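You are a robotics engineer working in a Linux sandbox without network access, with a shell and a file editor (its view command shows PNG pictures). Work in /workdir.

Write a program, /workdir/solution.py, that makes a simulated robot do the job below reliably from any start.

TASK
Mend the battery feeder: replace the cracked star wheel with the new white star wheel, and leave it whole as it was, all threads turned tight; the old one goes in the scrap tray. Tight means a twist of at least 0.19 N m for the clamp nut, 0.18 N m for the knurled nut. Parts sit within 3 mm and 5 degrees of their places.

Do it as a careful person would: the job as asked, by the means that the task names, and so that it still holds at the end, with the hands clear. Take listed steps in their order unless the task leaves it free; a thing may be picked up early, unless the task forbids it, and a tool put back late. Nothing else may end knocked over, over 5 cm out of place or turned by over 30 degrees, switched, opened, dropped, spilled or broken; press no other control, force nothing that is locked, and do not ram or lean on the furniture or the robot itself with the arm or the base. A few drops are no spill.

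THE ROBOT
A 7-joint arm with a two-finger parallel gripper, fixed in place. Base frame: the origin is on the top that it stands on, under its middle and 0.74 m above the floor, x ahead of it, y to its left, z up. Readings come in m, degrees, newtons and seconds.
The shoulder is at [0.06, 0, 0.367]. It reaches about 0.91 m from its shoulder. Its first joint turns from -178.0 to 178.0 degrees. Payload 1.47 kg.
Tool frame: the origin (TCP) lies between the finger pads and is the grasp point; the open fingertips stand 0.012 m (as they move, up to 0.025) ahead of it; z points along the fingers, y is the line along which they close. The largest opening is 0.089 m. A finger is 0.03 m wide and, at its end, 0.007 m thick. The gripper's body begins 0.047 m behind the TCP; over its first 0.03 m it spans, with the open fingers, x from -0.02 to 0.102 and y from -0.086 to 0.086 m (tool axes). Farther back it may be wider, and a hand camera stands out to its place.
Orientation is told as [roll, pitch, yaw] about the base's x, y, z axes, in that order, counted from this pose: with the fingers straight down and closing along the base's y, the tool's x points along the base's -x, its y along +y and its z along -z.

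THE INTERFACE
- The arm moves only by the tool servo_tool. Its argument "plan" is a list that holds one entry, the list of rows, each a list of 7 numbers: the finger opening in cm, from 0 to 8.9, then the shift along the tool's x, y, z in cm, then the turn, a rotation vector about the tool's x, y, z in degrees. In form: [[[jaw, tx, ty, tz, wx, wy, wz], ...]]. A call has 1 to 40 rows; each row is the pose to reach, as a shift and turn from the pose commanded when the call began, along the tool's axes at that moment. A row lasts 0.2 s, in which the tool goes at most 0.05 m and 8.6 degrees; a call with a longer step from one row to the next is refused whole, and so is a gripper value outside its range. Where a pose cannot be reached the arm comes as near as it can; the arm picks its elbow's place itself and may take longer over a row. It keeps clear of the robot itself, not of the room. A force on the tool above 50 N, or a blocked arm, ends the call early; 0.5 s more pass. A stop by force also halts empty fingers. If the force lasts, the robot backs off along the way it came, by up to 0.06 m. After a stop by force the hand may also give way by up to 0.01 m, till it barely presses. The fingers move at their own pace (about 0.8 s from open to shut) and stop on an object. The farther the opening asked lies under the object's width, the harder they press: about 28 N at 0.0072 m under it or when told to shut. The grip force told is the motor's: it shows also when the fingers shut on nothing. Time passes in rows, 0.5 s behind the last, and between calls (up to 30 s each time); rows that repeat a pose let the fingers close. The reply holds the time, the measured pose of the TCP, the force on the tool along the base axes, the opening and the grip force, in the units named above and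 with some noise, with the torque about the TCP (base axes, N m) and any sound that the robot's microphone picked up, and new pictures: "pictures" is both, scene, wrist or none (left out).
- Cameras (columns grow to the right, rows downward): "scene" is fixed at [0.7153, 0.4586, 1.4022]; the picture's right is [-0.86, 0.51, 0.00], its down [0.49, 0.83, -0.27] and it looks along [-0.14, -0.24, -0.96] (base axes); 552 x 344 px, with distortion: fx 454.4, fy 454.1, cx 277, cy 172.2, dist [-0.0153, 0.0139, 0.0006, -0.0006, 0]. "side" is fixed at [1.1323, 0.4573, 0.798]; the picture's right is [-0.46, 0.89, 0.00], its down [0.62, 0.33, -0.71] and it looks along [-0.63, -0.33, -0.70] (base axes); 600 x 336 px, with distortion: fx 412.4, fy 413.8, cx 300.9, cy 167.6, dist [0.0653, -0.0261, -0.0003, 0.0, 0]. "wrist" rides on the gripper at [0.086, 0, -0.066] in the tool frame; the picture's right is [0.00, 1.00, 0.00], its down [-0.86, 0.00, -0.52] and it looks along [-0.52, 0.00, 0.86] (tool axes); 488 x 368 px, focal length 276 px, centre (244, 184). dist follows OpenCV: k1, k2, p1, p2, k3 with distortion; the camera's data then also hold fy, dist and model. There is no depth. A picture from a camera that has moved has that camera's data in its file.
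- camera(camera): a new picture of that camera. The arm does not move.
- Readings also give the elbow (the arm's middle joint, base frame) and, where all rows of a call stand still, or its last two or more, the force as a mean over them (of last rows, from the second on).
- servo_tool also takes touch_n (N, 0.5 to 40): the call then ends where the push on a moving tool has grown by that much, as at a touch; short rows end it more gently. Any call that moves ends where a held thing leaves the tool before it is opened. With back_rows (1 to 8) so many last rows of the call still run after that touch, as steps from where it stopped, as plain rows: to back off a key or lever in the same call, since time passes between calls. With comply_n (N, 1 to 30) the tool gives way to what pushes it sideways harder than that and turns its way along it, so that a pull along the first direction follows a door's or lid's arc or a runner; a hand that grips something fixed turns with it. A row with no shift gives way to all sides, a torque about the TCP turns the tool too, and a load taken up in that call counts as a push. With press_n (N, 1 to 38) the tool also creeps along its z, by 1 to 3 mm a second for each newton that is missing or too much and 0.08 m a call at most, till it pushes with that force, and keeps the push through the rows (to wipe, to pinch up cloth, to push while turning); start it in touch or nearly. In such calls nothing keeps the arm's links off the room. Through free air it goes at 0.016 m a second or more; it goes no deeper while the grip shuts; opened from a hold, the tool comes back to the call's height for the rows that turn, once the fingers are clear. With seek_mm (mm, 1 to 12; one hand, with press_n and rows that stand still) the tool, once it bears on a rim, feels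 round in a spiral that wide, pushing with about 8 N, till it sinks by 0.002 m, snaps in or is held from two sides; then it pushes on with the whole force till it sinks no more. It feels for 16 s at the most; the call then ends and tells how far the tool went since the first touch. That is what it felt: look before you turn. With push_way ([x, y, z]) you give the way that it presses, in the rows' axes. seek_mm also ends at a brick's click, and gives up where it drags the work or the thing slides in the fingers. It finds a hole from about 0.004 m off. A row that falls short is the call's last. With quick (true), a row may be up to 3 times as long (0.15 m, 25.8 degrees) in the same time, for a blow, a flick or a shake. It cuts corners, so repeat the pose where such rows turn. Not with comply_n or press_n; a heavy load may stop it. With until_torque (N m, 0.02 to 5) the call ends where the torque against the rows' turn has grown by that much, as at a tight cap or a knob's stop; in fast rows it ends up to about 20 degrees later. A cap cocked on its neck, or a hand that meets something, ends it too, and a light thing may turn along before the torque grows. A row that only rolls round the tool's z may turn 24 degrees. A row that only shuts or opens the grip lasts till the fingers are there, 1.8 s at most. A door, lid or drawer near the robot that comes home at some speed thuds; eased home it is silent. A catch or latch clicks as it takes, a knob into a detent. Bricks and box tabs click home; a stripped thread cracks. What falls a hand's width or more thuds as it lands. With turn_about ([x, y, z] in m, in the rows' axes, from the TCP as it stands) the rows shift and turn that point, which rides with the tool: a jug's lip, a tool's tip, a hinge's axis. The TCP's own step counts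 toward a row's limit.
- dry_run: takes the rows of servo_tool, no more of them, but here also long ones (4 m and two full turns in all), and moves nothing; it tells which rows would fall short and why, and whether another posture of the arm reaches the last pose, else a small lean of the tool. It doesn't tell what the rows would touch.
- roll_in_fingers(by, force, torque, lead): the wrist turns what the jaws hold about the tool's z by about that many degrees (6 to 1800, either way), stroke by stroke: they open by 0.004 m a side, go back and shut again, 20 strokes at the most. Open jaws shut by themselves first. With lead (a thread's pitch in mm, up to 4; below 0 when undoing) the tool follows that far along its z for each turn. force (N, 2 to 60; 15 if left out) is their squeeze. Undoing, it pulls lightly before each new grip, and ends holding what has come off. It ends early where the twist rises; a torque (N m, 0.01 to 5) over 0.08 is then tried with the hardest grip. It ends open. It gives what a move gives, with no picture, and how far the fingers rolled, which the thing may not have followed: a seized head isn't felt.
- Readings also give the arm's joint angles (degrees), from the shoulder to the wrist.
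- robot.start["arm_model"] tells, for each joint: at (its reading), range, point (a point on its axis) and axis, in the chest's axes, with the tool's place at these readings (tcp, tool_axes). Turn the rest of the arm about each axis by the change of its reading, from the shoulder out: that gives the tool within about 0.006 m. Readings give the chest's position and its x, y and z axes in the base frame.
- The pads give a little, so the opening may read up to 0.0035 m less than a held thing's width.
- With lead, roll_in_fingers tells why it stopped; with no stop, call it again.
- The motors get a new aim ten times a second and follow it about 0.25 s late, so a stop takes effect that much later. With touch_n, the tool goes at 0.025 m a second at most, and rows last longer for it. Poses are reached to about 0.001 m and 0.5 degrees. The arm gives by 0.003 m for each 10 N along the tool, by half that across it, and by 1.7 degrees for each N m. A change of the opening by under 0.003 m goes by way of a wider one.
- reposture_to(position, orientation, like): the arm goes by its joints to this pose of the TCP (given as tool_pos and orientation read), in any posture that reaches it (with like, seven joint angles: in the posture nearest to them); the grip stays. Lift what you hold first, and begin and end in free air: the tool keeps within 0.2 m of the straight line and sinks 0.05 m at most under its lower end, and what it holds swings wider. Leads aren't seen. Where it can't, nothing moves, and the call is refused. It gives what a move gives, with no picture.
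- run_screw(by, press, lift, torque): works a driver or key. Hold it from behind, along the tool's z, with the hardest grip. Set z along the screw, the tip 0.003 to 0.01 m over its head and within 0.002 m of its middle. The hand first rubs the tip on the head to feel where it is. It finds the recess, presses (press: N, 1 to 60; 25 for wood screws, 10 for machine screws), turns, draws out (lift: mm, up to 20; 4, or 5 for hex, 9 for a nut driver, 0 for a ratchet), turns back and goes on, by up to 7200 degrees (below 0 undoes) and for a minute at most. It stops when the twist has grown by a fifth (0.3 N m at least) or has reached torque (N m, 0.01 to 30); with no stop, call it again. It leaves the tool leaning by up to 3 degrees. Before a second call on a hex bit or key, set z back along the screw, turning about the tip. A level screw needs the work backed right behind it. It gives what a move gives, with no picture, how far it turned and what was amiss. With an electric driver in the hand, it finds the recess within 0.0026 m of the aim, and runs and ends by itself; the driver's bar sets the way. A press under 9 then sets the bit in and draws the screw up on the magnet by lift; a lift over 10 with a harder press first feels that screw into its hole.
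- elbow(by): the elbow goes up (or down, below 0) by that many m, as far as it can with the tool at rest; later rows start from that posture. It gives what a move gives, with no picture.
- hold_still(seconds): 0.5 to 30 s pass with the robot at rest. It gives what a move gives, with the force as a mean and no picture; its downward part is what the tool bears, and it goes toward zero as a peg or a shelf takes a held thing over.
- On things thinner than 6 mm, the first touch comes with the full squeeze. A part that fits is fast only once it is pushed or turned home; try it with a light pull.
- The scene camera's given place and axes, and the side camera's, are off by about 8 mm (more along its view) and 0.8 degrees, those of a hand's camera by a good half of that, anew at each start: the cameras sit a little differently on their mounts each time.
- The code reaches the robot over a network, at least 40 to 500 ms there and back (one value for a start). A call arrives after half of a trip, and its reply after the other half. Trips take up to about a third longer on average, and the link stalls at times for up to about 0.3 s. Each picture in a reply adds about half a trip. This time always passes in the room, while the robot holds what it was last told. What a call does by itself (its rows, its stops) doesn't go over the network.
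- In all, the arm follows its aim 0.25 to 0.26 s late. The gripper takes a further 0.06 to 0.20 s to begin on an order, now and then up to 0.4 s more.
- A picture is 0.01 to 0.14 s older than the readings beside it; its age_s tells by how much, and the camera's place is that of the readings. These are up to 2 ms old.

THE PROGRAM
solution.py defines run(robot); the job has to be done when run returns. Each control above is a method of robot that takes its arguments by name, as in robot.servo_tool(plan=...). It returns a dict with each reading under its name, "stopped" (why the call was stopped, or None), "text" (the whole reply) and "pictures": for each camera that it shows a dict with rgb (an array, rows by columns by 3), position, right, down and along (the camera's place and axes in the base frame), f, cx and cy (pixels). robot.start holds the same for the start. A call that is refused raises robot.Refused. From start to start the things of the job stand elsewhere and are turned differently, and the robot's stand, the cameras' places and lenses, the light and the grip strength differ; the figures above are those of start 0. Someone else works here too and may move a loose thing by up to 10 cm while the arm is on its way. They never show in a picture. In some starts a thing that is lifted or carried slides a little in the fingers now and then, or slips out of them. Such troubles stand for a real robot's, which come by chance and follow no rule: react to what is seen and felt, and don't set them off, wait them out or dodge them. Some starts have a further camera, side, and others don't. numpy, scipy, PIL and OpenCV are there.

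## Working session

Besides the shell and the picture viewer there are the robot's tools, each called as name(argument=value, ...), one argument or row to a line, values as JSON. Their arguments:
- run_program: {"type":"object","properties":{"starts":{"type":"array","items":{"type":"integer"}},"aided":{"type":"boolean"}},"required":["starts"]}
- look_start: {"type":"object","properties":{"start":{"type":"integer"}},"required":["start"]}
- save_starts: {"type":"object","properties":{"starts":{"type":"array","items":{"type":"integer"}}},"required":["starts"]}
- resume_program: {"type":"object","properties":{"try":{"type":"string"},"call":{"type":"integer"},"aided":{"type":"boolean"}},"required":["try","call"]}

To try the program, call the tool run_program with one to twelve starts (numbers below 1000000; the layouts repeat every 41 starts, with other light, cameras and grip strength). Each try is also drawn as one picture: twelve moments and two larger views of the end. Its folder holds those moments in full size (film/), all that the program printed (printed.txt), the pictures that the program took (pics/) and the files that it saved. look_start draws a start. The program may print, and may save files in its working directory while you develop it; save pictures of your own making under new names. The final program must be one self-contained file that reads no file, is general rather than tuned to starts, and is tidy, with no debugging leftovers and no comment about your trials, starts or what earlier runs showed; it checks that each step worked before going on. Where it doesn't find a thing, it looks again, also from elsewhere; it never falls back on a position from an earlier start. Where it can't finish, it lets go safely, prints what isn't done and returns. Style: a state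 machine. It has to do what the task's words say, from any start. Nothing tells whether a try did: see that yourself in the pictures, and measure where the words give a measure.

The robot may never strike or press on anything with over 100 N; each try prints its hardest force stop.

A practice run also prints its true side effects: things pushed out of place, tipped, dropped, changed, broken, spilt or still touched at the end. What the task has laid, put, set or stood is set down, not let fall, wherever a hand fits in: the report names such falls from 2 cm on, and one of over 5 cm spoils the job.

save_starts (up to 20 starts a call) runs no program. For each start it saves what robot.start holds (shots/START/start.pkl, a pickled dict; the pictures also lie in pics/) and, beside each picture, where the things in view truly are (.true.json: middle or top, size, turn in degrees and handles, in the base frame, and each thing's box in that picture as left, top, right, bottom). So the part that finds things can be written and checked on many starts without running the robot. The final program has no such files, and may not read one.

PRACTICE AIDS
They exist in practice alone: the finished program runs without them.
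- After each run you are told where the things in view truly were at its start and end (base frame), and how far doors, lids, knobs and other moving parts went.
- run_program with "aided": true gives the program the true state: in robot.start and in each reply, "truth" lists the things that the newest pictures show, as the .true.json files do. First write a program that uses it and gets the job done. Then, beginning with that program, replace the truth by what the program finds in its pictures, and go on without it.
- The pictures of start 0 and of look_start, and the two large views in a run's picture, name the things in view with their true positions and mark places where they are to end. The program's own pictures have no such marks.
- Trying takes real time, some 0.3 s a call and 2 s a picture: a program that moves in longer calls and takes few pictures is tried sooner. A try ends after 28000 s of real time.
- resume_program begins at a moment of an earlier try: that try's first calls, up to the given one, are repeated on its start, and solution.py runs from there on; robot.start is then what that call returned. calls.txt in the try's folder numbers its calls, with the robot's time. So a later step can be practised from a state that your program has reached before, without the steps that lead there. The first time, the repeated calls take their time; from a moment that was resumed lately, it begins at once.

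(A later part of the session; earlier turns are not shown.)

View /workdir/v/m.png

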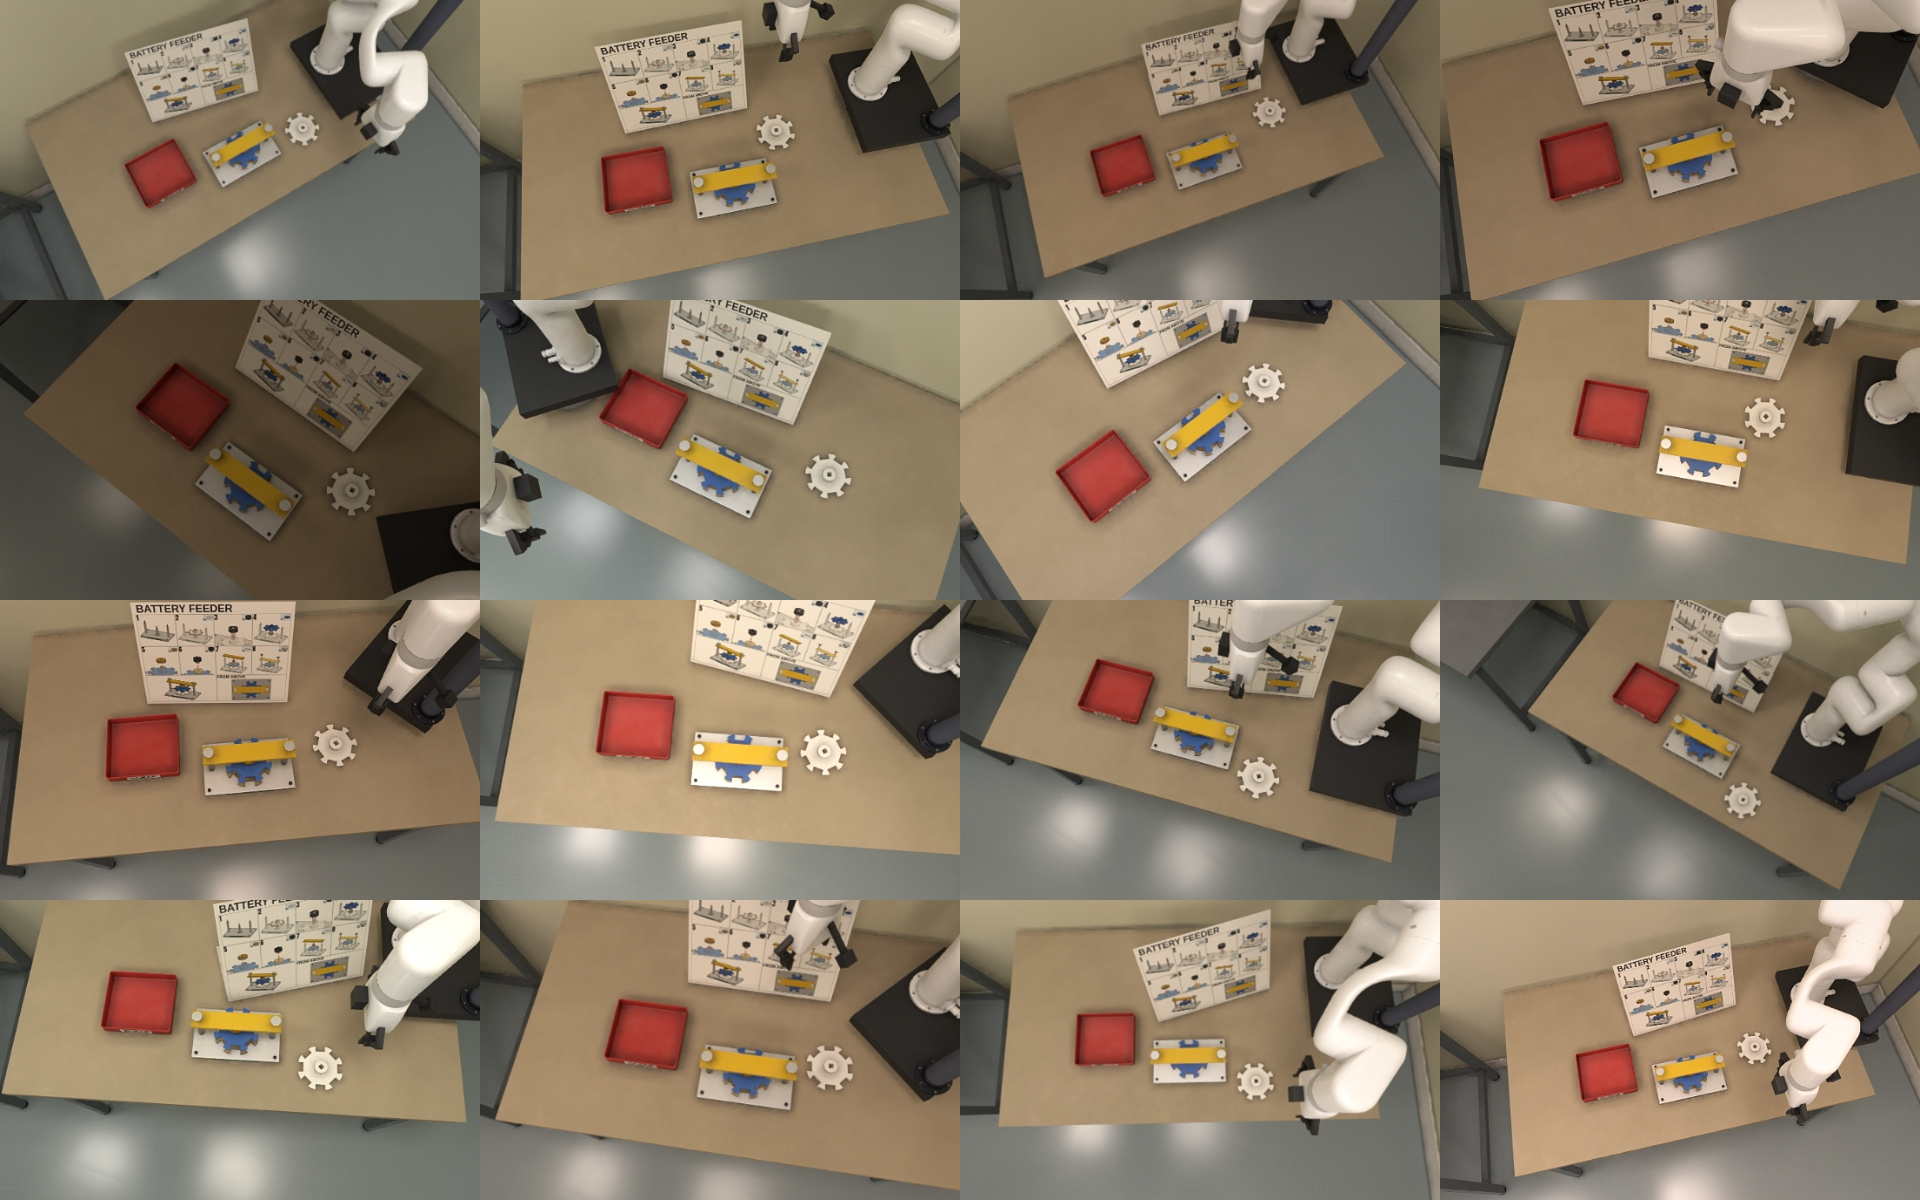

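View /workdir/v/s.png

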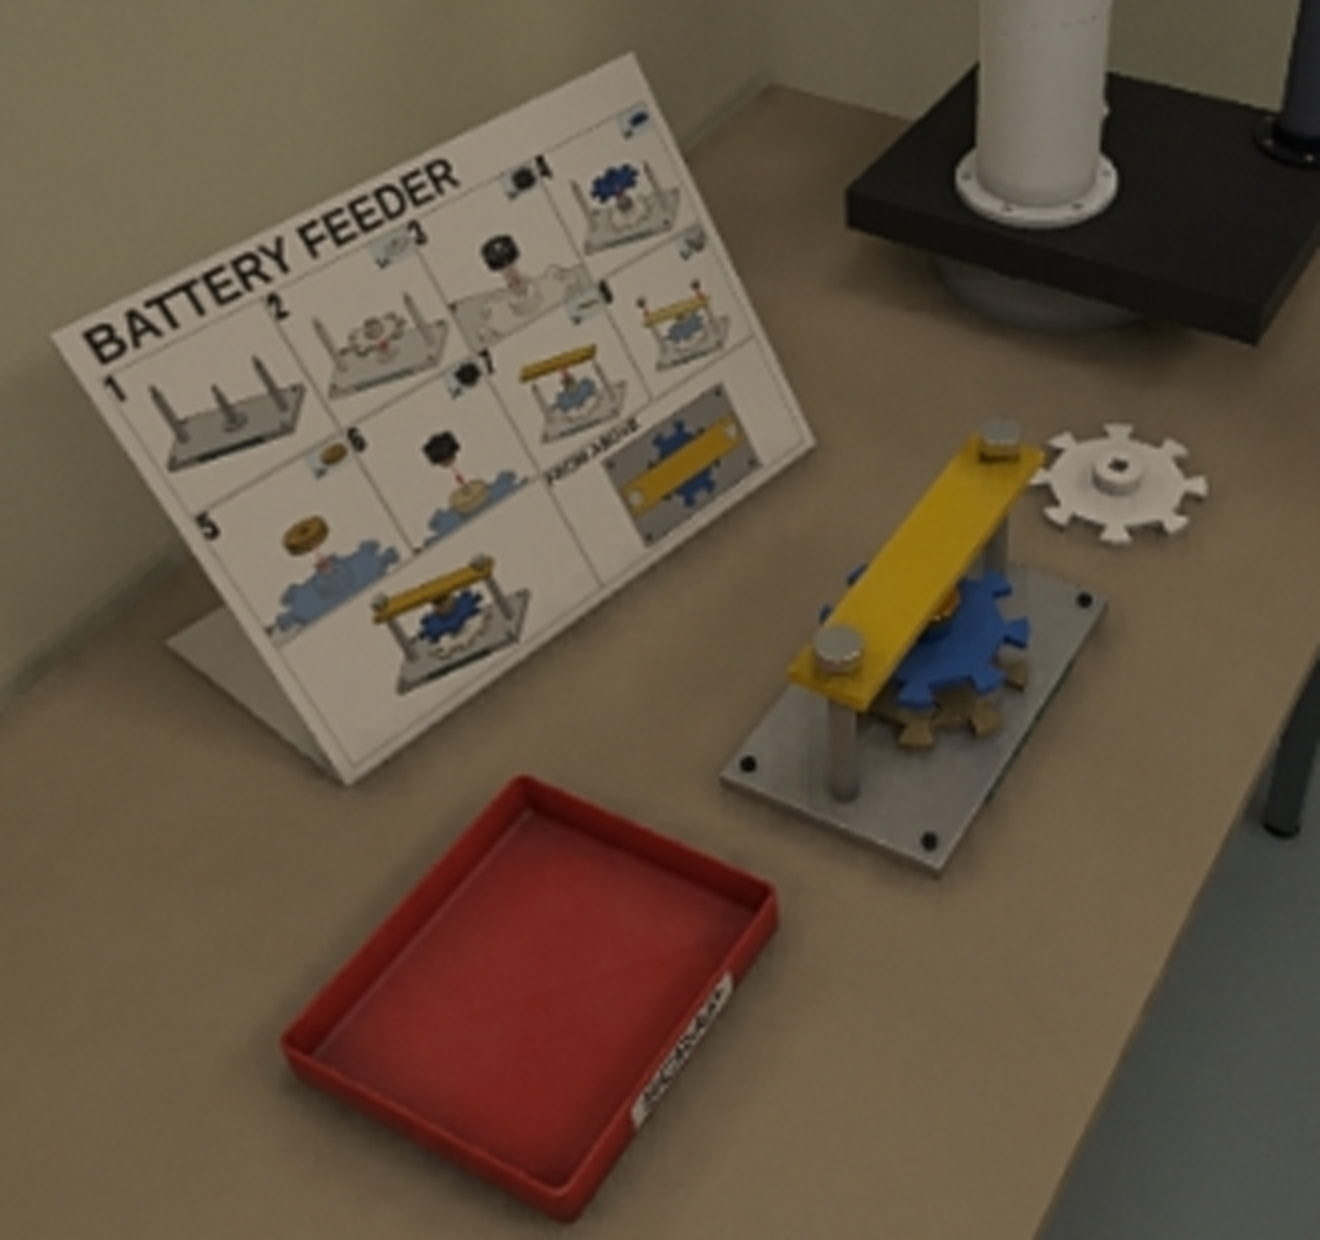

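```bash
cd /workdir; python3 -c "
import pickle,json,numpy as np
names={}
for i in range(40):
    s=pickle.load(open(f'shots/{i}/start.pkl','rb'))
    th={}
    for c in s['pictures']:
        for t in json.load(open(f'shots/{i}/pics/000_{c}.true.json'))['things']:
            th[(t['name'],tuple(t.get('centre',t.get('top'))))]=t
            names[t['name']]=t
    bar=[t for t in th.values() if t['name']=='guard bar'][0]
    c=np.array(bar['centre'][:2]);a=np.radians(bar['yaw']);R=np.array([[np.cos(a),-np.sin(a)],[np.sin(a),np.cos(a)]])
    f=lambda p: np.round(R.T@(np.array(p[:2])-c),3).tolist()
    o=f'{i} feeder {c} r={np.hypot(c[0]-.06,c[1]):.2f} yaw {bar[\"yaw\"]} robot {f([0.06,0])} '
    for t in th.values():
        p=t.get('centre',t.get('top'))
        if (t['name']=='star wheel' and p[2]<.03) or t['name'] in('scrap tray','leaflet'): o+=f'{t[\"name\"][:5]} {f(p)} {(t[\"yaw\"]-bar[\"yaw\"]+180)%360-180:.0f} '
    print(o, len(s['pictures']))
for n,t in names.items(): print(t)
"
```

```text
0 feeder [0.5  0.13] r=0.46 yaw 180.0 robot [0.44, 0.13] star  [0.244, -0.031] -1 scrap [-0.29, 0.08] 0  3
1 feeder [0.55 0.23] r=0.54 yaw 180.0 robot [0.49, 0.23] star  [0.181, 0.159] -3 scrap [-0.29, 0.08] 0 leafl [-0.106, 0.353] 2  3
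2 feeder [0.55 0.28] r=0.56 yaw 180.0 robot [0.49, 0.28] star  [0.308, 0.103] 12 scrap [-0.29, 0.08] 0 leafl [0.113, 0.318] -3  3
3 feeder [ 0.516 -0.191] r=0.49 yaw 135.0 robot [0.457, 0.187] star  [0.288, 0.094] 153 scrap [-0.29, 0.079] 0 leafl [-0.036, 0.33] -4  3
4 feeder [0.261 0.516] r=0.55 yaw -135.0 robot [0.507, 0.223] star  [0.221, 0.163] -169 scrap [-0.291, 0.08] 0  3
5 feeder [ 0.332 -0.446] r=0.52 yaw -45.0 robot [-0.508, 0.123] star  [0.273, 0.132] 33 scrap [-0.29, 0.081] 0  3
6 feeder [0.191 0.587] r=0.60 yaw -135.0 robot [0.508, 0.322] star  [0.251, 0.016] 19 scrap [-0.29, 0.079] 0 leafl [0.091, 0.359] -9  3
7 feeder [0.55 0.23] r=0.54 yaw 180.0 robot [0.49, 0.23] star  [0.174, 0.153] 52 scrap [-0.29, 0.08] 0 leafl [-0.006, 0.377] -1  3
8 feeder [0.191 0.587] r=0.60 yaw -135.0 robot [0.508, 0.322] star  [0.257, 0.042] 116 scrap [-0.29, 0.079] 0  3
9 feeder [0.191 0.587] r=0.60 yaw -135.0 robot [0.508, 0.322] star  [0.239, 0.044] 120 scrap [-0.29, 0.079] 0 leafl [0.067, 0.342] -11  3
10 feeder [0.5  0.13] r=0.46 yaw 180.0 robot [0.44, 0.13] star  [0.22, -0.071] 28 scrap [-0.29, 0.08] 0 leafl [0.113, 0.296] 10  3
11 feeder [0.4  0.23] r=0.41 yaw 180.0 robot [0.34, 0.23] star  [0.226, -0.105] 179 scrap [-0.29, 0.08] 0 leafl [-0.104, 0.312] 1  3
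12 feeder [0.55 0.28] r=0.56 yaw 180.0 robot [0.49, 0.28] star  [0.243, -0.082] -45 scrap [-0.29, 0.08] 0 leafl [0.144, 0.253] 15  3
13 feeder [0.191 0.516] r=0.53 yaw -135.0 robot [0.457, 0.272] star  [0.221, 0.058] 5 scrap [-0.29, 0.079] 0 leafl [0.003, 0.356] -1  3
14 feeder [0.55 0.28] r=0.56 yaw 180.0 robot [0.49, 0.28] star  [0.226, -0.075] -89 scrap [-0.29, 0.08] 0  3
15 feeder [0.55 0.18] r=0.52 yaw 180.0 robot [0.49, 0.18] star  [0.266, 0.06] 129 scrap [-0.29, 0.08] 0  3
16 feeder [0.226 0.552] r=0.58 yaw -135.0 robot [0.508, 0.273] star  [0.22, -0.083] 160 scrap [-0.29, 0.081] 0 leafl [0.06, 0.38] -1  3
17 feeder [0.261 0.516] r=0.55 yaw -135.0 robot [0.507, 0.223] star  [0.227, -0.029] 9 scrap [-0.291, 0.08] 0 leafl [0.081, 0.299] -12  3
18 feeder [0.191 0.446] r=0.46 yaw -135.0 robot [0.408, 0.223] star  [0.247, -0.03] 94 scrap [-0.289, 0.08] 0  3
19 feeder [0.45 0.28] r=0.48 yaw 180.0 robot [0.39, 0.28] star  [0.195, 0.005] -146 scrap [-0.29, 0.08] 0  3
20 feeder [0.45 0.13] r=0.41 yaw 180.0 robot [0.39, 0.13] star  [0.237, 0.068] 166 scrap [-0.29, 0.08] 0  3
21 feeder [0.55 0.13] r=0.51 yaw 180.0 robot [0.49, 0.13] star  [0.276, 0.108] 46 scrap [-0.29, 0.08] 0 leafl [-0.059, 0.286] -1  3
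22 feeder [0.55 0.28] r=0.56 yaw 180.0 robot [0.49, 0.28] star  [0.253, -0.044] 67 scrap [-0.29, 0.08] 0 leafl [-0.015, 0.359] -1  3
23 feeder [0.226 0.481] r=0.51 yaw -135.0 robot [0.457, 0.223] star  [0.227, -0.056] 45 scrap [-0.291, 0.08] 0  3
24 feeder [ 0.446 -0.332] r=0.51 yaw 135.0 robot [0.508, 0.038] star  [0.25, 0.038] 107 scrap [-0.29, 0.081] 0 leafl [0.127, 0.239] 0  3
25 feeder [0.45 0.18] r=0.43 yaw 180.0 robot [0.39, 0.18] star  [0.204, -0.104] -90 scrap [-0.29, 0.08] 0 leafl [-0.048, 0.319] -2  3
26 feeder [ 0.552 -0.155] r=0.52 yaw 135.0 robot [0.457, 0.238] star  [0.257, 0.165] 25 scrap [-0.29, 0.081] 0 leafl [-0.055, 0.375] 2  3
27 feeder [0.297 0.481] r=0.54 yaw -135.0 robot [0.508, 0.173] star  [0.224, 0.033] 26 scrap [-0.29, 0.079] 0  3
28 feeder [0.226 0.481] r=0.51 yaw -135.0 robot [0.457, 0.223] star  [0.26, -0.034] 122 scrap [-0.291, 0.08] 0 leafl [-0.01, 0.359] 1  3
29 feeder [0.191 0.587] r=0.60 yaw -135.0 robot [0.508, 0.322] star  [0.264, 0.064] 21 scrap [-0.29, 0.079] 0  3
30 feeder [ 0.516 -0.12 ] r=0.47 yaw 135.0 robot [0.407, 0.238] star  [0.246, 0.047] -162 scrap [-0.291, 0.08] 0 leafl [-0.005, 0.353] -3  3
31 feeder [0.261 0.516] r=0.55 yaw -135.0 robot [0.507, 0.223] star  [0.24, -0.013] 11 scrap [-0.291, 0.08] 0  3
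32 feeder [0.45 0.28] r=0.48 yaw 180.0 robot [0.39, 0.28] star  [0.202, 0.163] 60 scrap [-0.29, 0.08] 0  3
33 feeder [0.261 0.516] r=0.55 yaw -135.0 robot [0.507, 0.223] star  [0.182, 0.165] 83 scrap [-0.291, 0.08] 0  3
34 feeder [0.261 0.516] r=0.55 yaw -135.0 robot [0.507, 0.223] star  [0.225, 0.031] 174 scrap [-0.291, 0.08] 0 leafl [0.092, 0.332] -11  3
35 feeder [0.155 0.481] r=0.49 yaw -135.0 robot [0.407, 0.273] star  [0.143, 0.17] 24 scrap [-0.29, 0.081] 0 leafl [0.066, 0.368] -1 scrap [-0.29, 0.081] 0  3
36 feeder [ 0.332 -0.446] r=0.52 yaw -45.0 robot [-0.508, 0.123] star  [0.296, -0.01] 26 scrap [-0.29, 0.081] 0 leafl [0.128, 0.334] 4 scrap [-0.29, 0.081] 0  3
37 feeder [0.45 0.28] r=0.48 yaw 180.0 robot [0.39, 0.28] star  [0.303, -0.003] 19 scrap [-0.29, 0.08] 0 leafl [-0.095, 0.361] 7  3
38 feeder [0.191 0.587] r=0.60 yaw -135.0 robot [0.508, 0.322] star  [0.117, 0.171] -19 scrap [-0.29, 0.079] 0 leafl [0.036, 0.378] 0  3
39 feeder [ 0.332 -0.445] r=0.52 yaw -45.0 robot [-0.507, 0.122] star  [0.3, 0.134] 34 scrap [-0.289, 0.08] 0  3
{'name': 'star wheel', 'centre': [0.332, -0.445, 0.069], 'size': [0.125, 0.125, 0.022], 'yaw': -45.0, 'tilt': 0, 'foot_top_z': [0.058, 0.08], 'box': [293, 181, 326, 207]}
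{'name': 'clamp disc', 'centre': [0.332, -0.445, 0.085], 'size': [0.042, 0.04, 0.01], 'yaw': -45.0, 'tilt': 0, 'foot_top_z': [0.08, 0.09], 'box': [307, 184, 317, 192]}
{'name': 'guard bar', 'centre': [0.332, -0.445, 0.12], 'size': [0.236, 0.048, 0.01], 'yaw': -45.0, 'tilt': 0, 'foot_top_z': [0.115, 0.125], 'box': [288, 155, 344, 203]}
{'name': 'knurled nut', 'centre': [0.404, -0.518, 0.134], 'size': [0.028, 0.028, 0.019], 'yaw': -45.0, 'tilt': 0, 'foot_top_z': [0.125, 0.144], 'box': [329, 186, 339, 197]}
{'name': 'cracked star wheel', 'centre': [0.332, -0.445, 0.031], 'size': [0.125, 0.125, 0.022], 'yaw': -45.0, 'tilt': 0, 'foot_top_z': [0.02, 0.042], 'box': [293, 196, 331, 217]}
{'name': 'scrap tray', 'top': [0.184, -0.184, 0.004], 'size': [0.194, 0.174], 'yaw': -45.0}
{'name': 'clamp nut', 'centre': [0.261, 0.516, 0.102], 'size': [0.036, 0.036, 0.022], 'yaw': -135.0, 'tilt': 0, 'foot_top_z': [0.091, 0.113], 'box': [310, 182, 319, 190]}
{'name': 'leaflet', 'centre': [0.433, 0.294, 0.133], 'size': [0.42, 0.193, 0.265], 'yaw': -135.0, 'tilt': 0, 'foot_top_z': [0.0, 0.265], 'box': [350, 75, 574, 280]}
```

```bash
mkdir -p /workdir/dev; cd /workdir; cat > dev/base.py <<'EOF'
import pickle
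import numpy as np
from scipy.spatial.transform import Rotation as Rot
R0 = np.diag([-1.0, 1.0, -1.0])
def Rz(d): return Rot.from_euler('z', d, degrees=True).as_matrix()
def pose_of(r):
    return np.array(r['tool_pos']), Rot.from_euler('xyz', r['orientation'], degrees=True).as_matrix() @ R0
def down(yaw, tilt=0.0):
    return Rz(yaw) @ R0 @ Rot.from_euler('y', tilt, degrees=True).as_matrix()
class Arm:
    def __init__(s, robot):
        s.r = robot; s.last = robot.start; s.jaw = 8.9; s.n = 0; s.log=[]
    def brief(s, tag=''):
        r = s.last
        print(tag, r['time'], r['tool_pos'], r['orientation'], 'F', r['contact_force'], 'T', r['wrist_torque'], 'w', r['width'], r['finger_force'], 'j', r['joint angles'], r['stopped'])
    def go(s, p=None, R=None, jaw=None, step=0.04, turn=8.0, hold=1, **kw):
        p0, Rc = pose_of(s.last)
        p = p0 if p is None else np.array(p, float)
        R = Rc if R is None else R
        if jaw is not None: s.jaw = jaw
        d = Rc.T @ (p - p0); w = Rot.from_matrix(Rc.T @ R).as_rotvec(degrees=True)
        n = max(1, int(np.ceil(max(np.linalg.norm(d) / step, np.linalg.norm(w) / turn))))
        assert n + hold <= 40, n
        rows = [[s.jaw, *(d * 100 * k / n), *(w * k / n)] for k in list(range(1, n + 1)) + [n] * hold]
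        s.last = s.r.servo_tool(plan=[[[float(x) for x in r] for r in rows]], **kw)
        return s.last
    def snap(s, name, cam='wrist'):
        r = s.r.camera(camera=cam)
        s.log.append((name, r))
        pickle.dump(s.log, open('log.pkl', 'wb'))
        return r
    def cam_at(s, target, dist, yaw, tilt=0.0, **kw):
        R = down(yaw, tilt)
        along = R @ np.array([-0.5162, 0, 0.8564])
        c = np.array(target) - along * dist
        return s.go(c - R @ np.array([0.086, 0, -0.066]), R, **kw)
EOF
cat dev/base.py > solution.py; cat >> solution.py <<'EOF'
def run(robot):
    a = Arm(robot)
    print(robot.start.keys()); print(robot.start['truth'])
    c = np.array([0.5, 0.13, 0.0])
    a.go([0.45, 0.13, 0.36], down(0), hold=2); a.brief(); print(a.last['text']); print(a.last.keys())
    r = a.snap('top'); print(r.keys(), r.get('text'))
    a.cam_at([0.256, 0.161, 0.02], 0.16, 0, 31, hold=2); a.brief(); a.snap('wheel')
    a.go([0.45, 0.13, 0.30], down(0), hold=2)
    a.cam_at([0.5, 0.13, 0.10], 0.25, 0, 31, hold=2); a.brief(); a.snap('feeder')
    a.go([0.398, 0.13, 0.17], down(0), hold=2); a.brief(); a.snap('nut')
    a.go([0.45, 0.2, 0.30], down(-90), hold=2); a.brief(); a.snap('n2')
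    a.cam_at([0.5, 0.13, 0.07], 0.30, -90, -10, hold=2); a.brief(); a.snap('feederside')
    a.go([0.5, 0.25, 0.30], down(-90), hold=2)
    a.go([0.5, 0.30, 0.12], down(-90, -25), hold=2); a.brief(); a.snap('feederside2')
    a.go([0.5, 0.25, 0.35], down(-90), hold=2)
    a.go([0.55, 0.02, 0.30], down(-90, -15), hold=2); a.brief(); a.snap('leaf')
    a.snap('s', 'scene'); a.snap('s', 'side')
EOF
```

```text
(no output)
```

run_program(
  starts=[0],
  aided=true,
)

```text
start 0: the program ran to its end; ended at 32 s after 21 calls; force stops 1, the hardest at 50 N; side effects: none; picture: runs/003_start0/film.png
truly, at the start (base frame, m): star wheel middle [0.256, 0.161, 0.011], turned 179.0 degrees; star wheel middle [0.5, 0.13, 0.069], turned 180.0 degrees; clamp disc middle [0.5, 0.13, 0.085], turned 180.0 degrees; guard bar middle [0.5, 0.13, 0.12], turned 180.0 degrees; knurled nut middle [0.602, 0.13, 0.134], turned -180.0 degrees; knurled nut middle [0.398, 0.13, 0.134], turned 180.0 degrees; cracked star wheel middle [0.5, 0.13, 0.031], turned 180.0 degrees; scrap tray top [0.79, 0.05, 0.004], turned -180.0 degrees
truly, at the end (base frame, m): star wheel middle [0.256, 0.161, 0.011], turned 179.0 degrees; star wheel middle [0.5, 0.13, 0.069], turned 180.0 degrees; clamp disc middle [0.5, 0.13, 0.085], turned 180.0 degrees; guard bar middle [0.5, 0.13, 0.12], turned 180.0 degrees; knurled nut middle [0.602, 0.13, 0.134], turned -180.0 degrees; knurled nut middle [0.398, 0.13, 0.134], turned 180.0 degrees; cracked star wheel middle [0.5, 0.13, 0.031], turned 180.0 degrees; scrap tray top [0.79, 0.05, 0.004], turned -180.0 degrees; leaflet middle [0.504, -0.194, 0.133], turned 168.0 degrees; scrap tray middle [0.79, 0.05, 0.018], turned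 -180.0 degrees
'size': [0.028, 0.028, 0.019], 'yaw': 180.0, 'tilt': 0, 'foot_top_z': [0.125, 0.144]}, {'name': 'cracked star wheel', 'centre': [0.5, 0.13, 0.031], 'size': [0.125, 0.125, 0.022], 'yaw': 180.0, 'tilt': 0, 'foot_top_z': [0.02, 0.042]}, {'name': 'scrap tray', 'top': [0.79, 0.05, 0.004], 'size': [0.194, 0.174], 'yaw': -180.0}]
 2.8 [0.4511, 0.1286, 0.3605] [0.0, 0.0, 0.0] F [0.8, 0.0, 0.3] T [0.02, 0.0, 0.04] w 0.0889 0.0 j [42.8, -13.3, -22.6, 124.3, -5.5, 68.1, -157.2] None
time: 2.8
tool_pos: [0.4511, 0.1286, 0.3605]
orientation: [0.0, 0.0, 0.0]
contact_force: [0.8, 0.0, 0.3]
mean force: [0.39, -0.38, -0.26]
wrist_torque: [0.02, 0.0, 0.04]
width: 0.0889
finger_force: 0.0
joint angles: [42.8, -13.3, -22.6, 124.3, -5.5, 68.1, -157.2]
elbow: [0.0564, -0.0286, 0.6623]
joints allow a turn about the tool's z of: [340.0, -20.0]
chest position: [0.0002, -0.0, 0.367]
chest axes: [[1.0, 0.0, 0.0], [0.0, 1.0, 0.0], [0.0, 0.0, 1.0]]
dict_keys(['stopped', 'text', 'time', 'tool_pos', 'orientation', 'contact_force', 'mean force', 'wrist_torque', 'width', 'finger_force', 'joint angles', 'elbow', "joints allow a turn about the tool's z of", 'chest position', 'chest axes', 'truth', 'pictures'])
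dict_keys(['stopped', 'text', 'taken', 'truth', 'pictures']) taken
 6.2 [0.2972, 0.1601, 0.0818] [-0.2, 30.1, -0.1] F [-0.6, -1.7, 3.7] T [0.05, -0.31, -0.11] w 0.0889 0.3 j [45.7, 19.5, -18.6, 141.4, 24.8, 50.8, -174.4] stopped in row 11: the force on the tool passed its limit at 50 N (the readings are from after the stop); the commanded pose is now the measured one
 11.4 [0.5376, 0.1306, 0.2472] [0.1, 31.2, 0.0] F [0.3, 0.1, 0.2] T [0.02, 0.02, -0.01] w 0.0889 0.0 j [25.3, 36.5, -18.4, 80.3, 14.7, 96.2, -175.2] None
 14.0 [0.398, 0.1307, 0.1711] [-0.2, 0.0, -0.1] F [0.2, -0.2, 0.5] T [-0.01, 0.01, 0.02] w 0.0889 0.1 j [38.1, -3.6, -17.1, 150.3, -2.4, 33.2, -156.8] None
 18.1 [0.4516, 0.1978, 0.2984] [0.0, 0.1, -89.8] F [0.1, 0.1, 0.6] T [0.0, 0.03, 0.01] w 0.0889 0.1 j [35.2, -4.1, -8.2, 126.4, -0.6, 57.6, -62.9] None
 20.3 [0.5015, 0.2339, 0.2468] [0.2, -9.9, -90.1] F [-0.3, 0.4, -0.2] T [-0.02, 0.01, 0.0] w 0.0889 0.1 j [37.2, 14.3, -6.3, 112.1, -8.2, 58.9, -54.3] None
 24.7 [0.4979, 0.2993, 0.1197] [0.0, -25.2, -89.9] F [0.1, -0.8, 0.4] T [-0.01, 0.01, -0.01] w 0.0889 0.1 j [48.5, 40.4, -8.4, 95.3, -15.0, 62.4, -39.8] None
 30.3 [0.5526, 0.0157, 0.3017] [-0.3, -15.2, -89.8] F [0.4, 0.3, 0.1] T [-0.03, -0.02, 0.01] w 0.0889 0.1 j [22.8, 7.7, -15.3, 112.8, -14.6, 62.8, -75.6] None
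```

```bash
cd /workdir; ls runs/003_start0 runs/003_start0/pics; cat runs/003_start0/calls.txt | cut -c1-200; cat > dev/mont.py <<'EOF'
import sys,cv2,numpy as np
def mont(files,out,cols=2,scale=2.0):
    ims=[cv2.imread(f) if isinstance(f,str) else f for f in files]
    ims=[cv2.resize(i,None,fx=scale,fy=scale,interpolation=cv2.INTER_CUBIC) for i in ims]
    h=max(i.shape[0] for i in ims);w=max(i.shape[1] for i in ims)
    rows=(len(ims)+cols-1)//cols
    M=np.zeros((rows*h,cols*w,3),np.uint8)
    for k,i in enumerate(ims): M[k//cols*h:k//cols*h+i.shape[0],k%cols*w:k%cols*w+i.shape[1]]=i
    cv2.imwrite(out,M)
if __name__=='__main__':
    mont(sys.argv[4:],sys.argv[1],int(sys.argv[2]),float(sys.argv[3]))
EOF
python3 dev/mont.py v/m.png 2 2 $(ls runs/003_start0/pics/*wrist.png | tail -n +2 | head -4); python3 dev/mont.py v/s.png 2 2 $(ls runs/003_start0/pics/*wrist.png | tail -n +6 | head -4)
```

```text
runs/003_start0:
calls.txt
film
film.png
log.pkl
pics
printed.txt
solution.py

runs/003_start0/pics:
000_scene.json
000_scene.png
000_side.json
000_side.png
000_wrist.json
000_wrist.png
002_wrist.json
002_wrist.png
005_wrist.json
005_wrist.png
009_wrist.json
009_wrist.png
011_wrist.json
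011_wrist.png
014_wrist.json
014_wrist.png
016_wrist.json
016_wrist.png
020_wrist.json
020_wrist.png
024_wrist.json
024_wrist.png
025_scene.json
025_scene.png
026_side.json
026_side.png
1 2.8 s servo_tool
2 3.1 s camera
3 6.2 s servo_tool
4 6.6 s camera
5 9.4 s servo_tool
6 11.4 s servo_tool
7 11.8 s camera
8 14.0 s servo_tool
9 14.3 s camera
10 18.1 s servo_tool
11 18.5 s camera
12 20.3 s servo_tool
13 20.6 s camera
14 22.5 s servo_tool
15 24.7 s servo_tool
16 25.1 s camera
17 27.7 s servo_tool
18 30.3 s servo_tool
19 30.7 s camera
20 31.2 s camera
21 31.7 s camera
```

View /workdir/v/m.png

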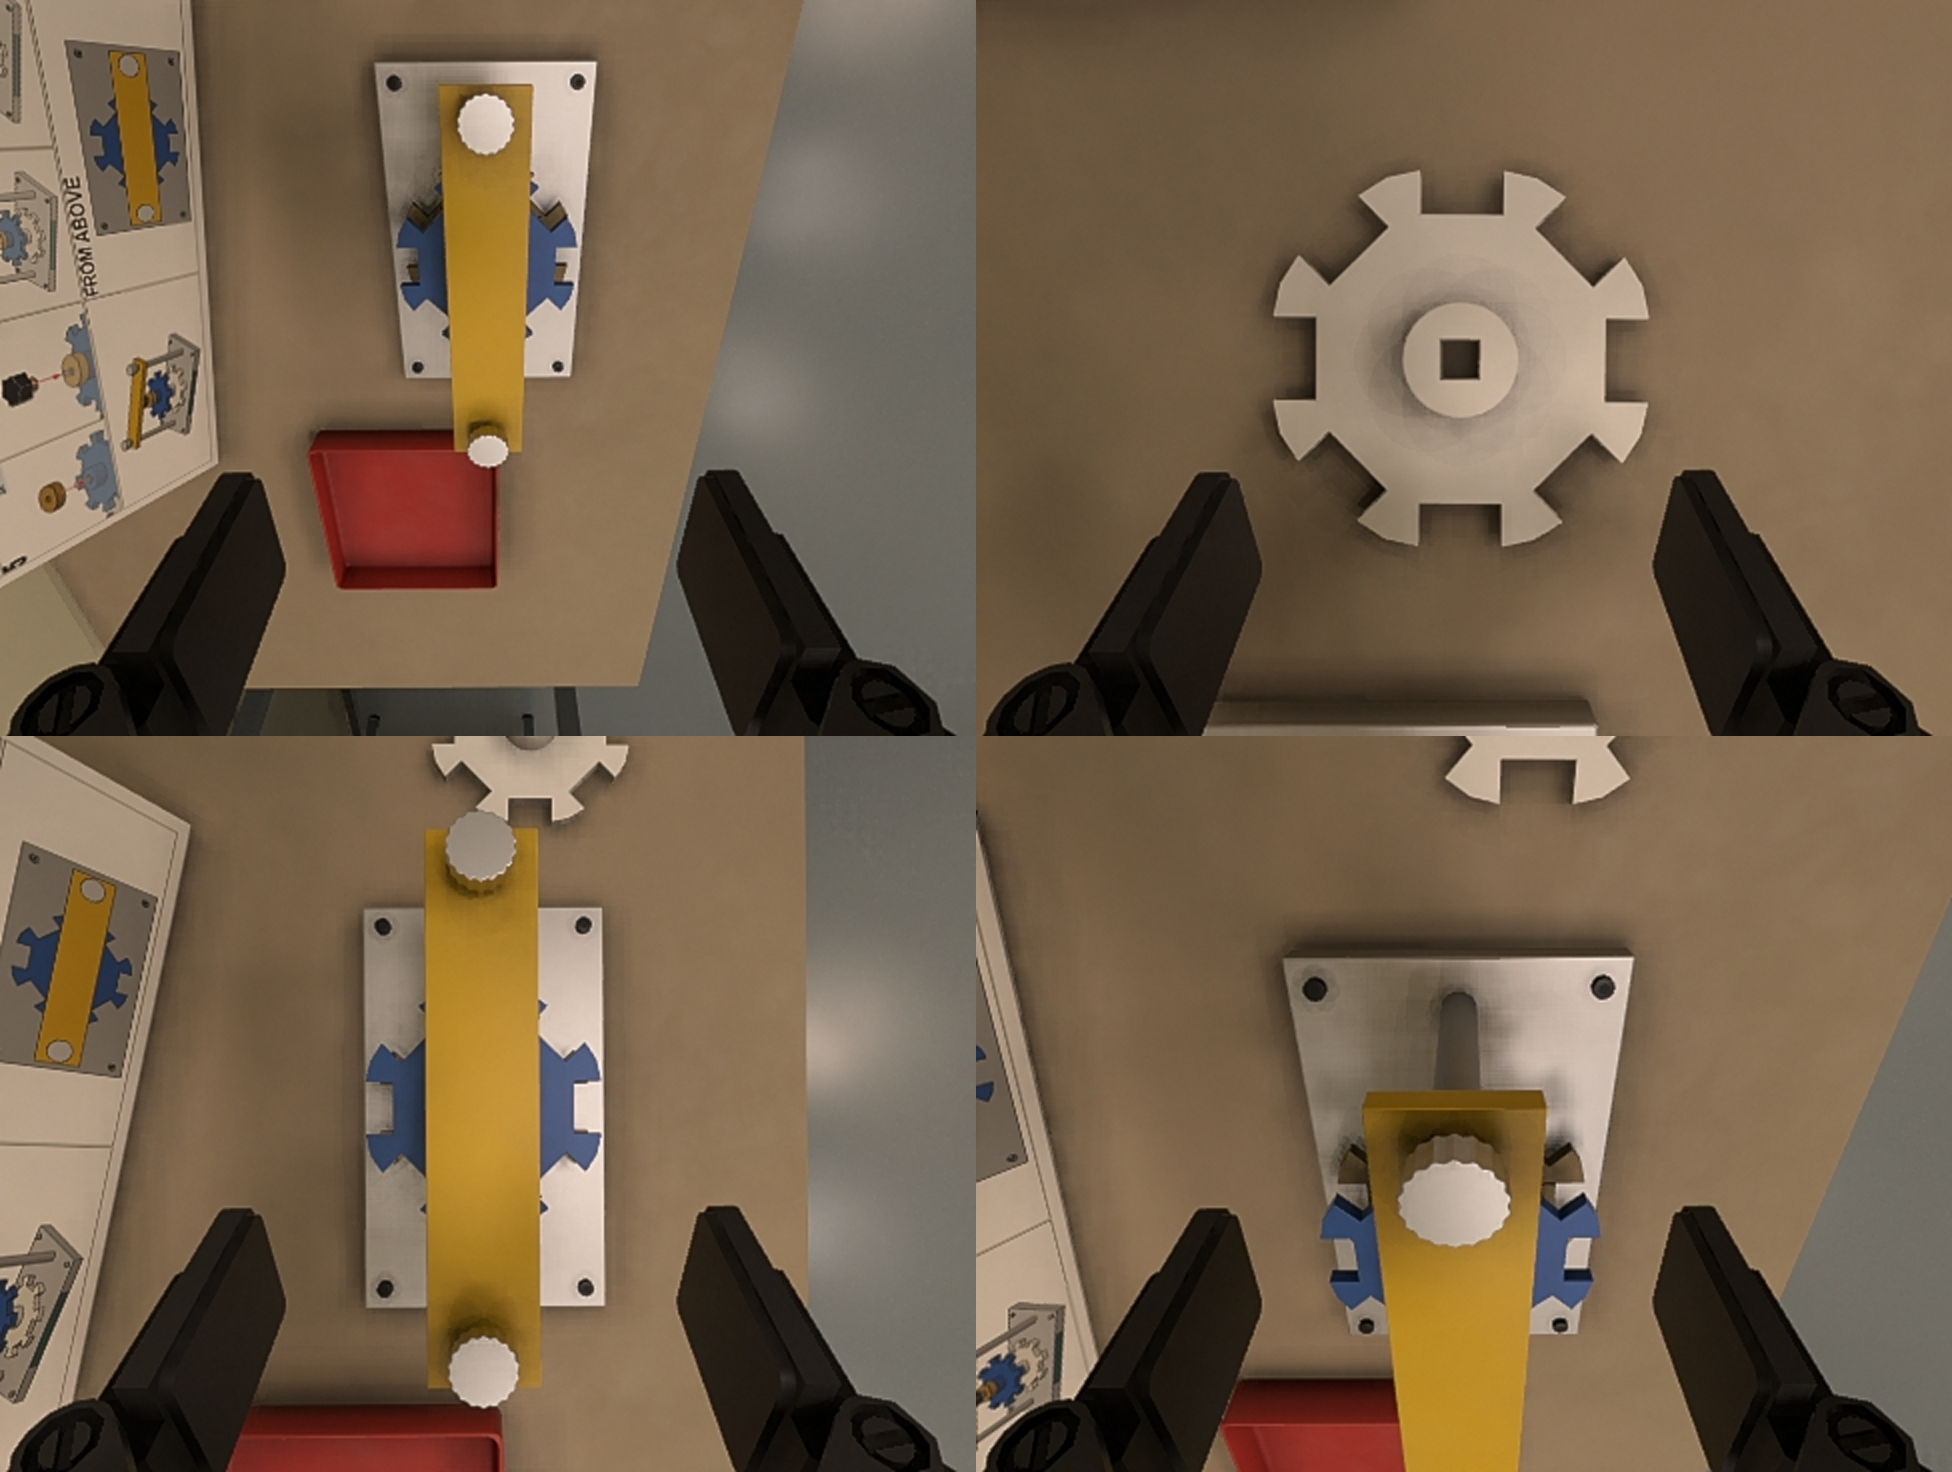

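View /workdir/v/s.png

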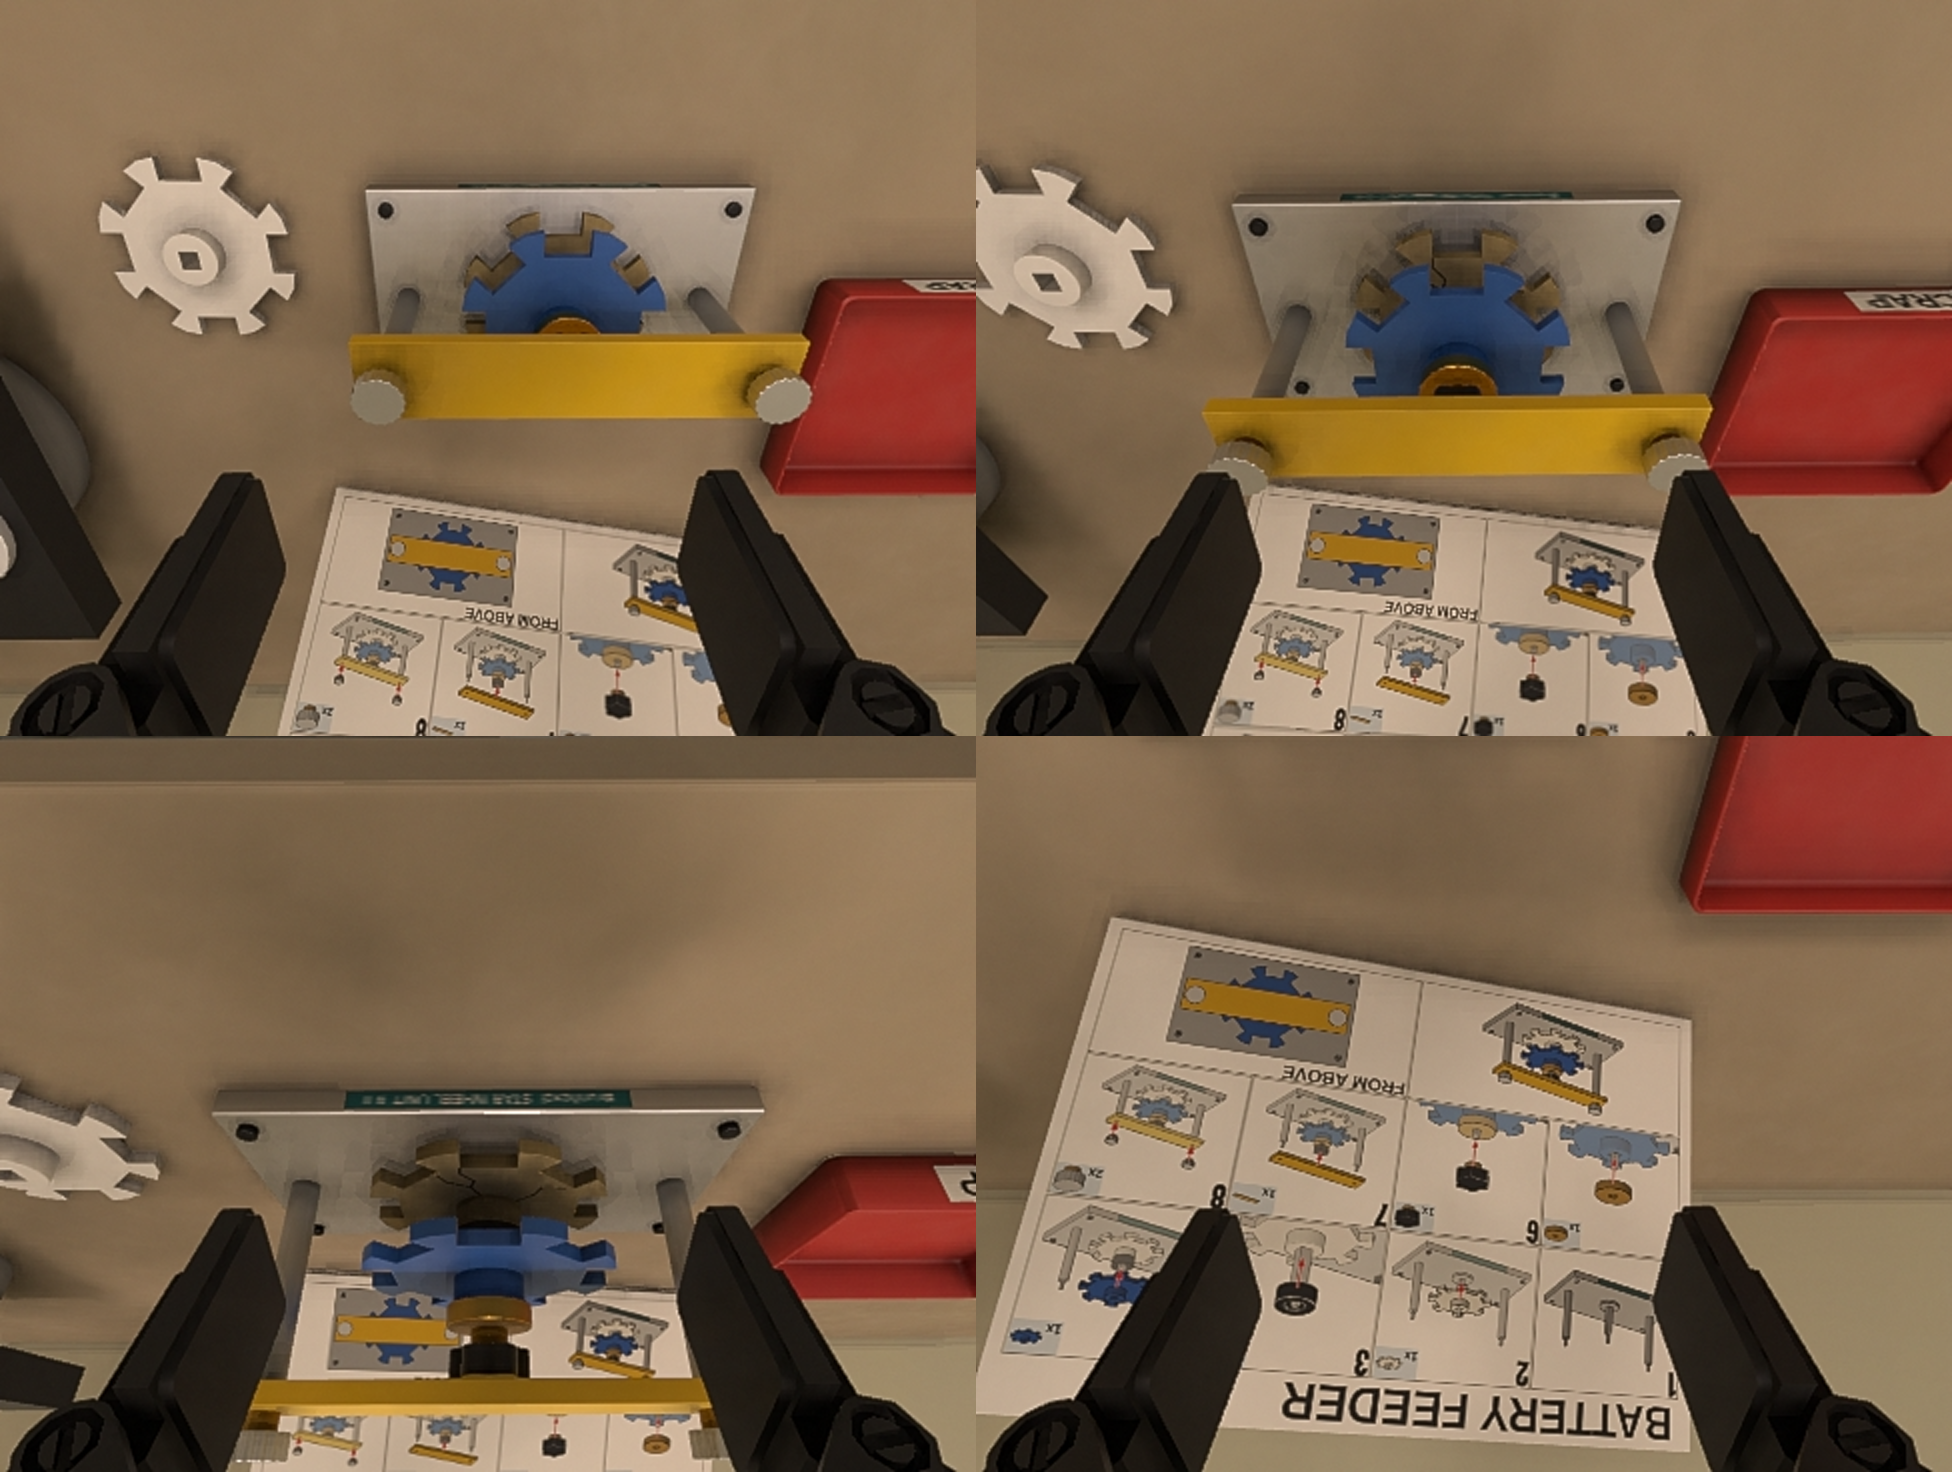

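View /workdir/runs/003_start0/film.png

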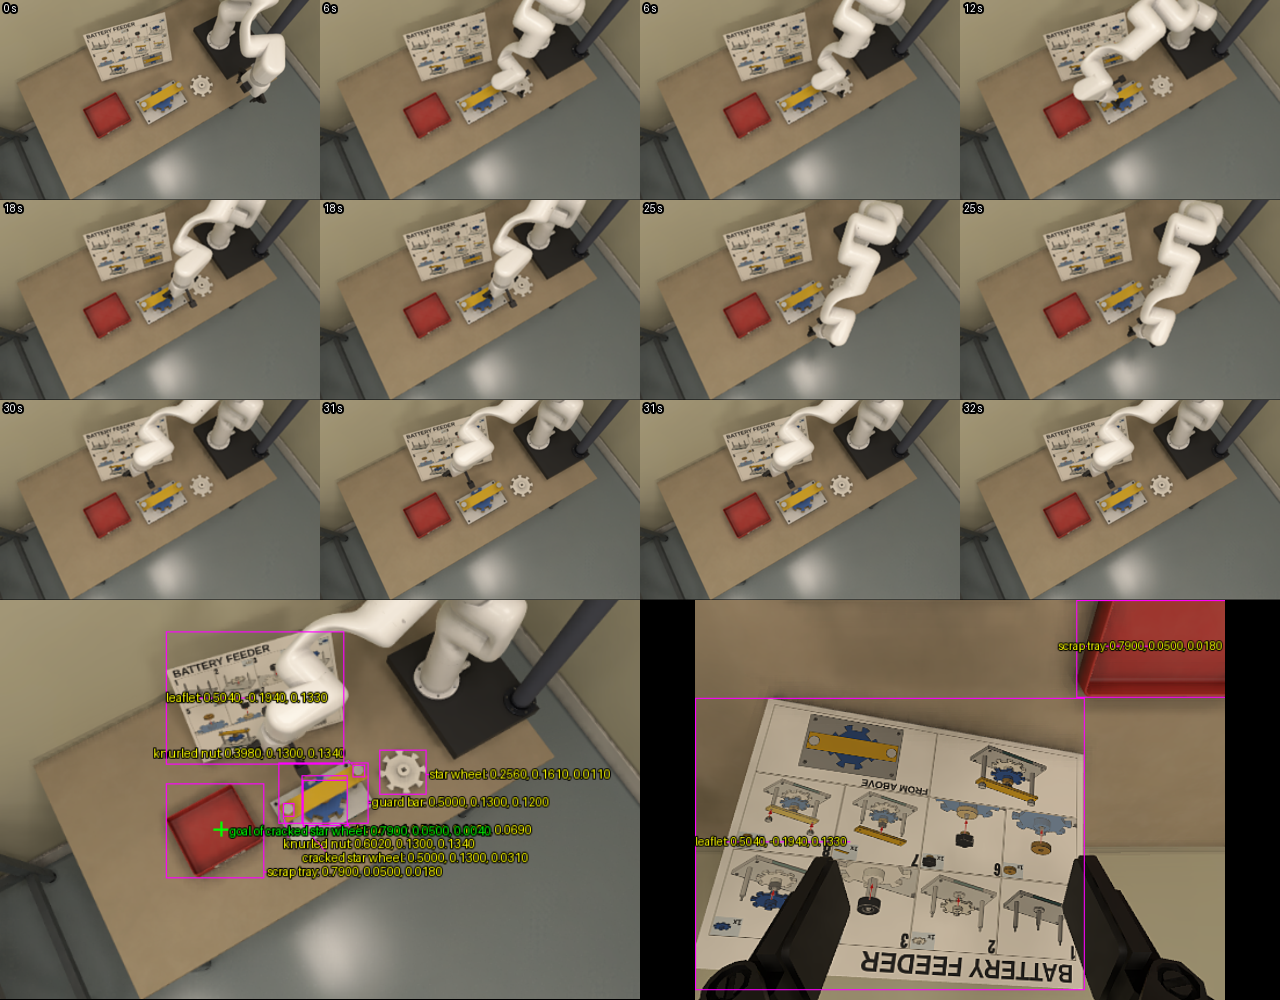

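```bash
cd /workdir; cat dev/base.py > solution.py; cat >> solution.py <<'EOF'
def tr(r, names=None):
    for t in r.get('truth', []):
        if names is None or t['name'] in names: print('   ', t['name'], t.get('centre', t.get('top')), t.get('size'), t.get('yaw'), t.get('tilt'), t.get('foot_top_z'))
def run(robot):
    a = Arm(robot)
    a.go([0.398, 0.13, 0.30], down(-90), hold=2); a.brief()
    a.go([0.398, 0.13, 0.19], down(-90), jaw=4.5, hold=2); a.brief(); a.snap('above')
    a.go([0.398, 0.13, 0.153], down(-90), step=0.01, hold=2); a.brief(); a.snap('around')
    a.go(jaw=0, hold=4); a.brief(); a.snap('grip')
    for k in range(4):
        a.last = robot.roll_in_fingers(by=-720, force=30, lead=-1.25); print(a.last['text']); 
        r = a.snap('roll'); tr(r, ['knurled nut'])
        if a.last['finger_force'] > 3: break
EOF
```

```text
(no output)
```

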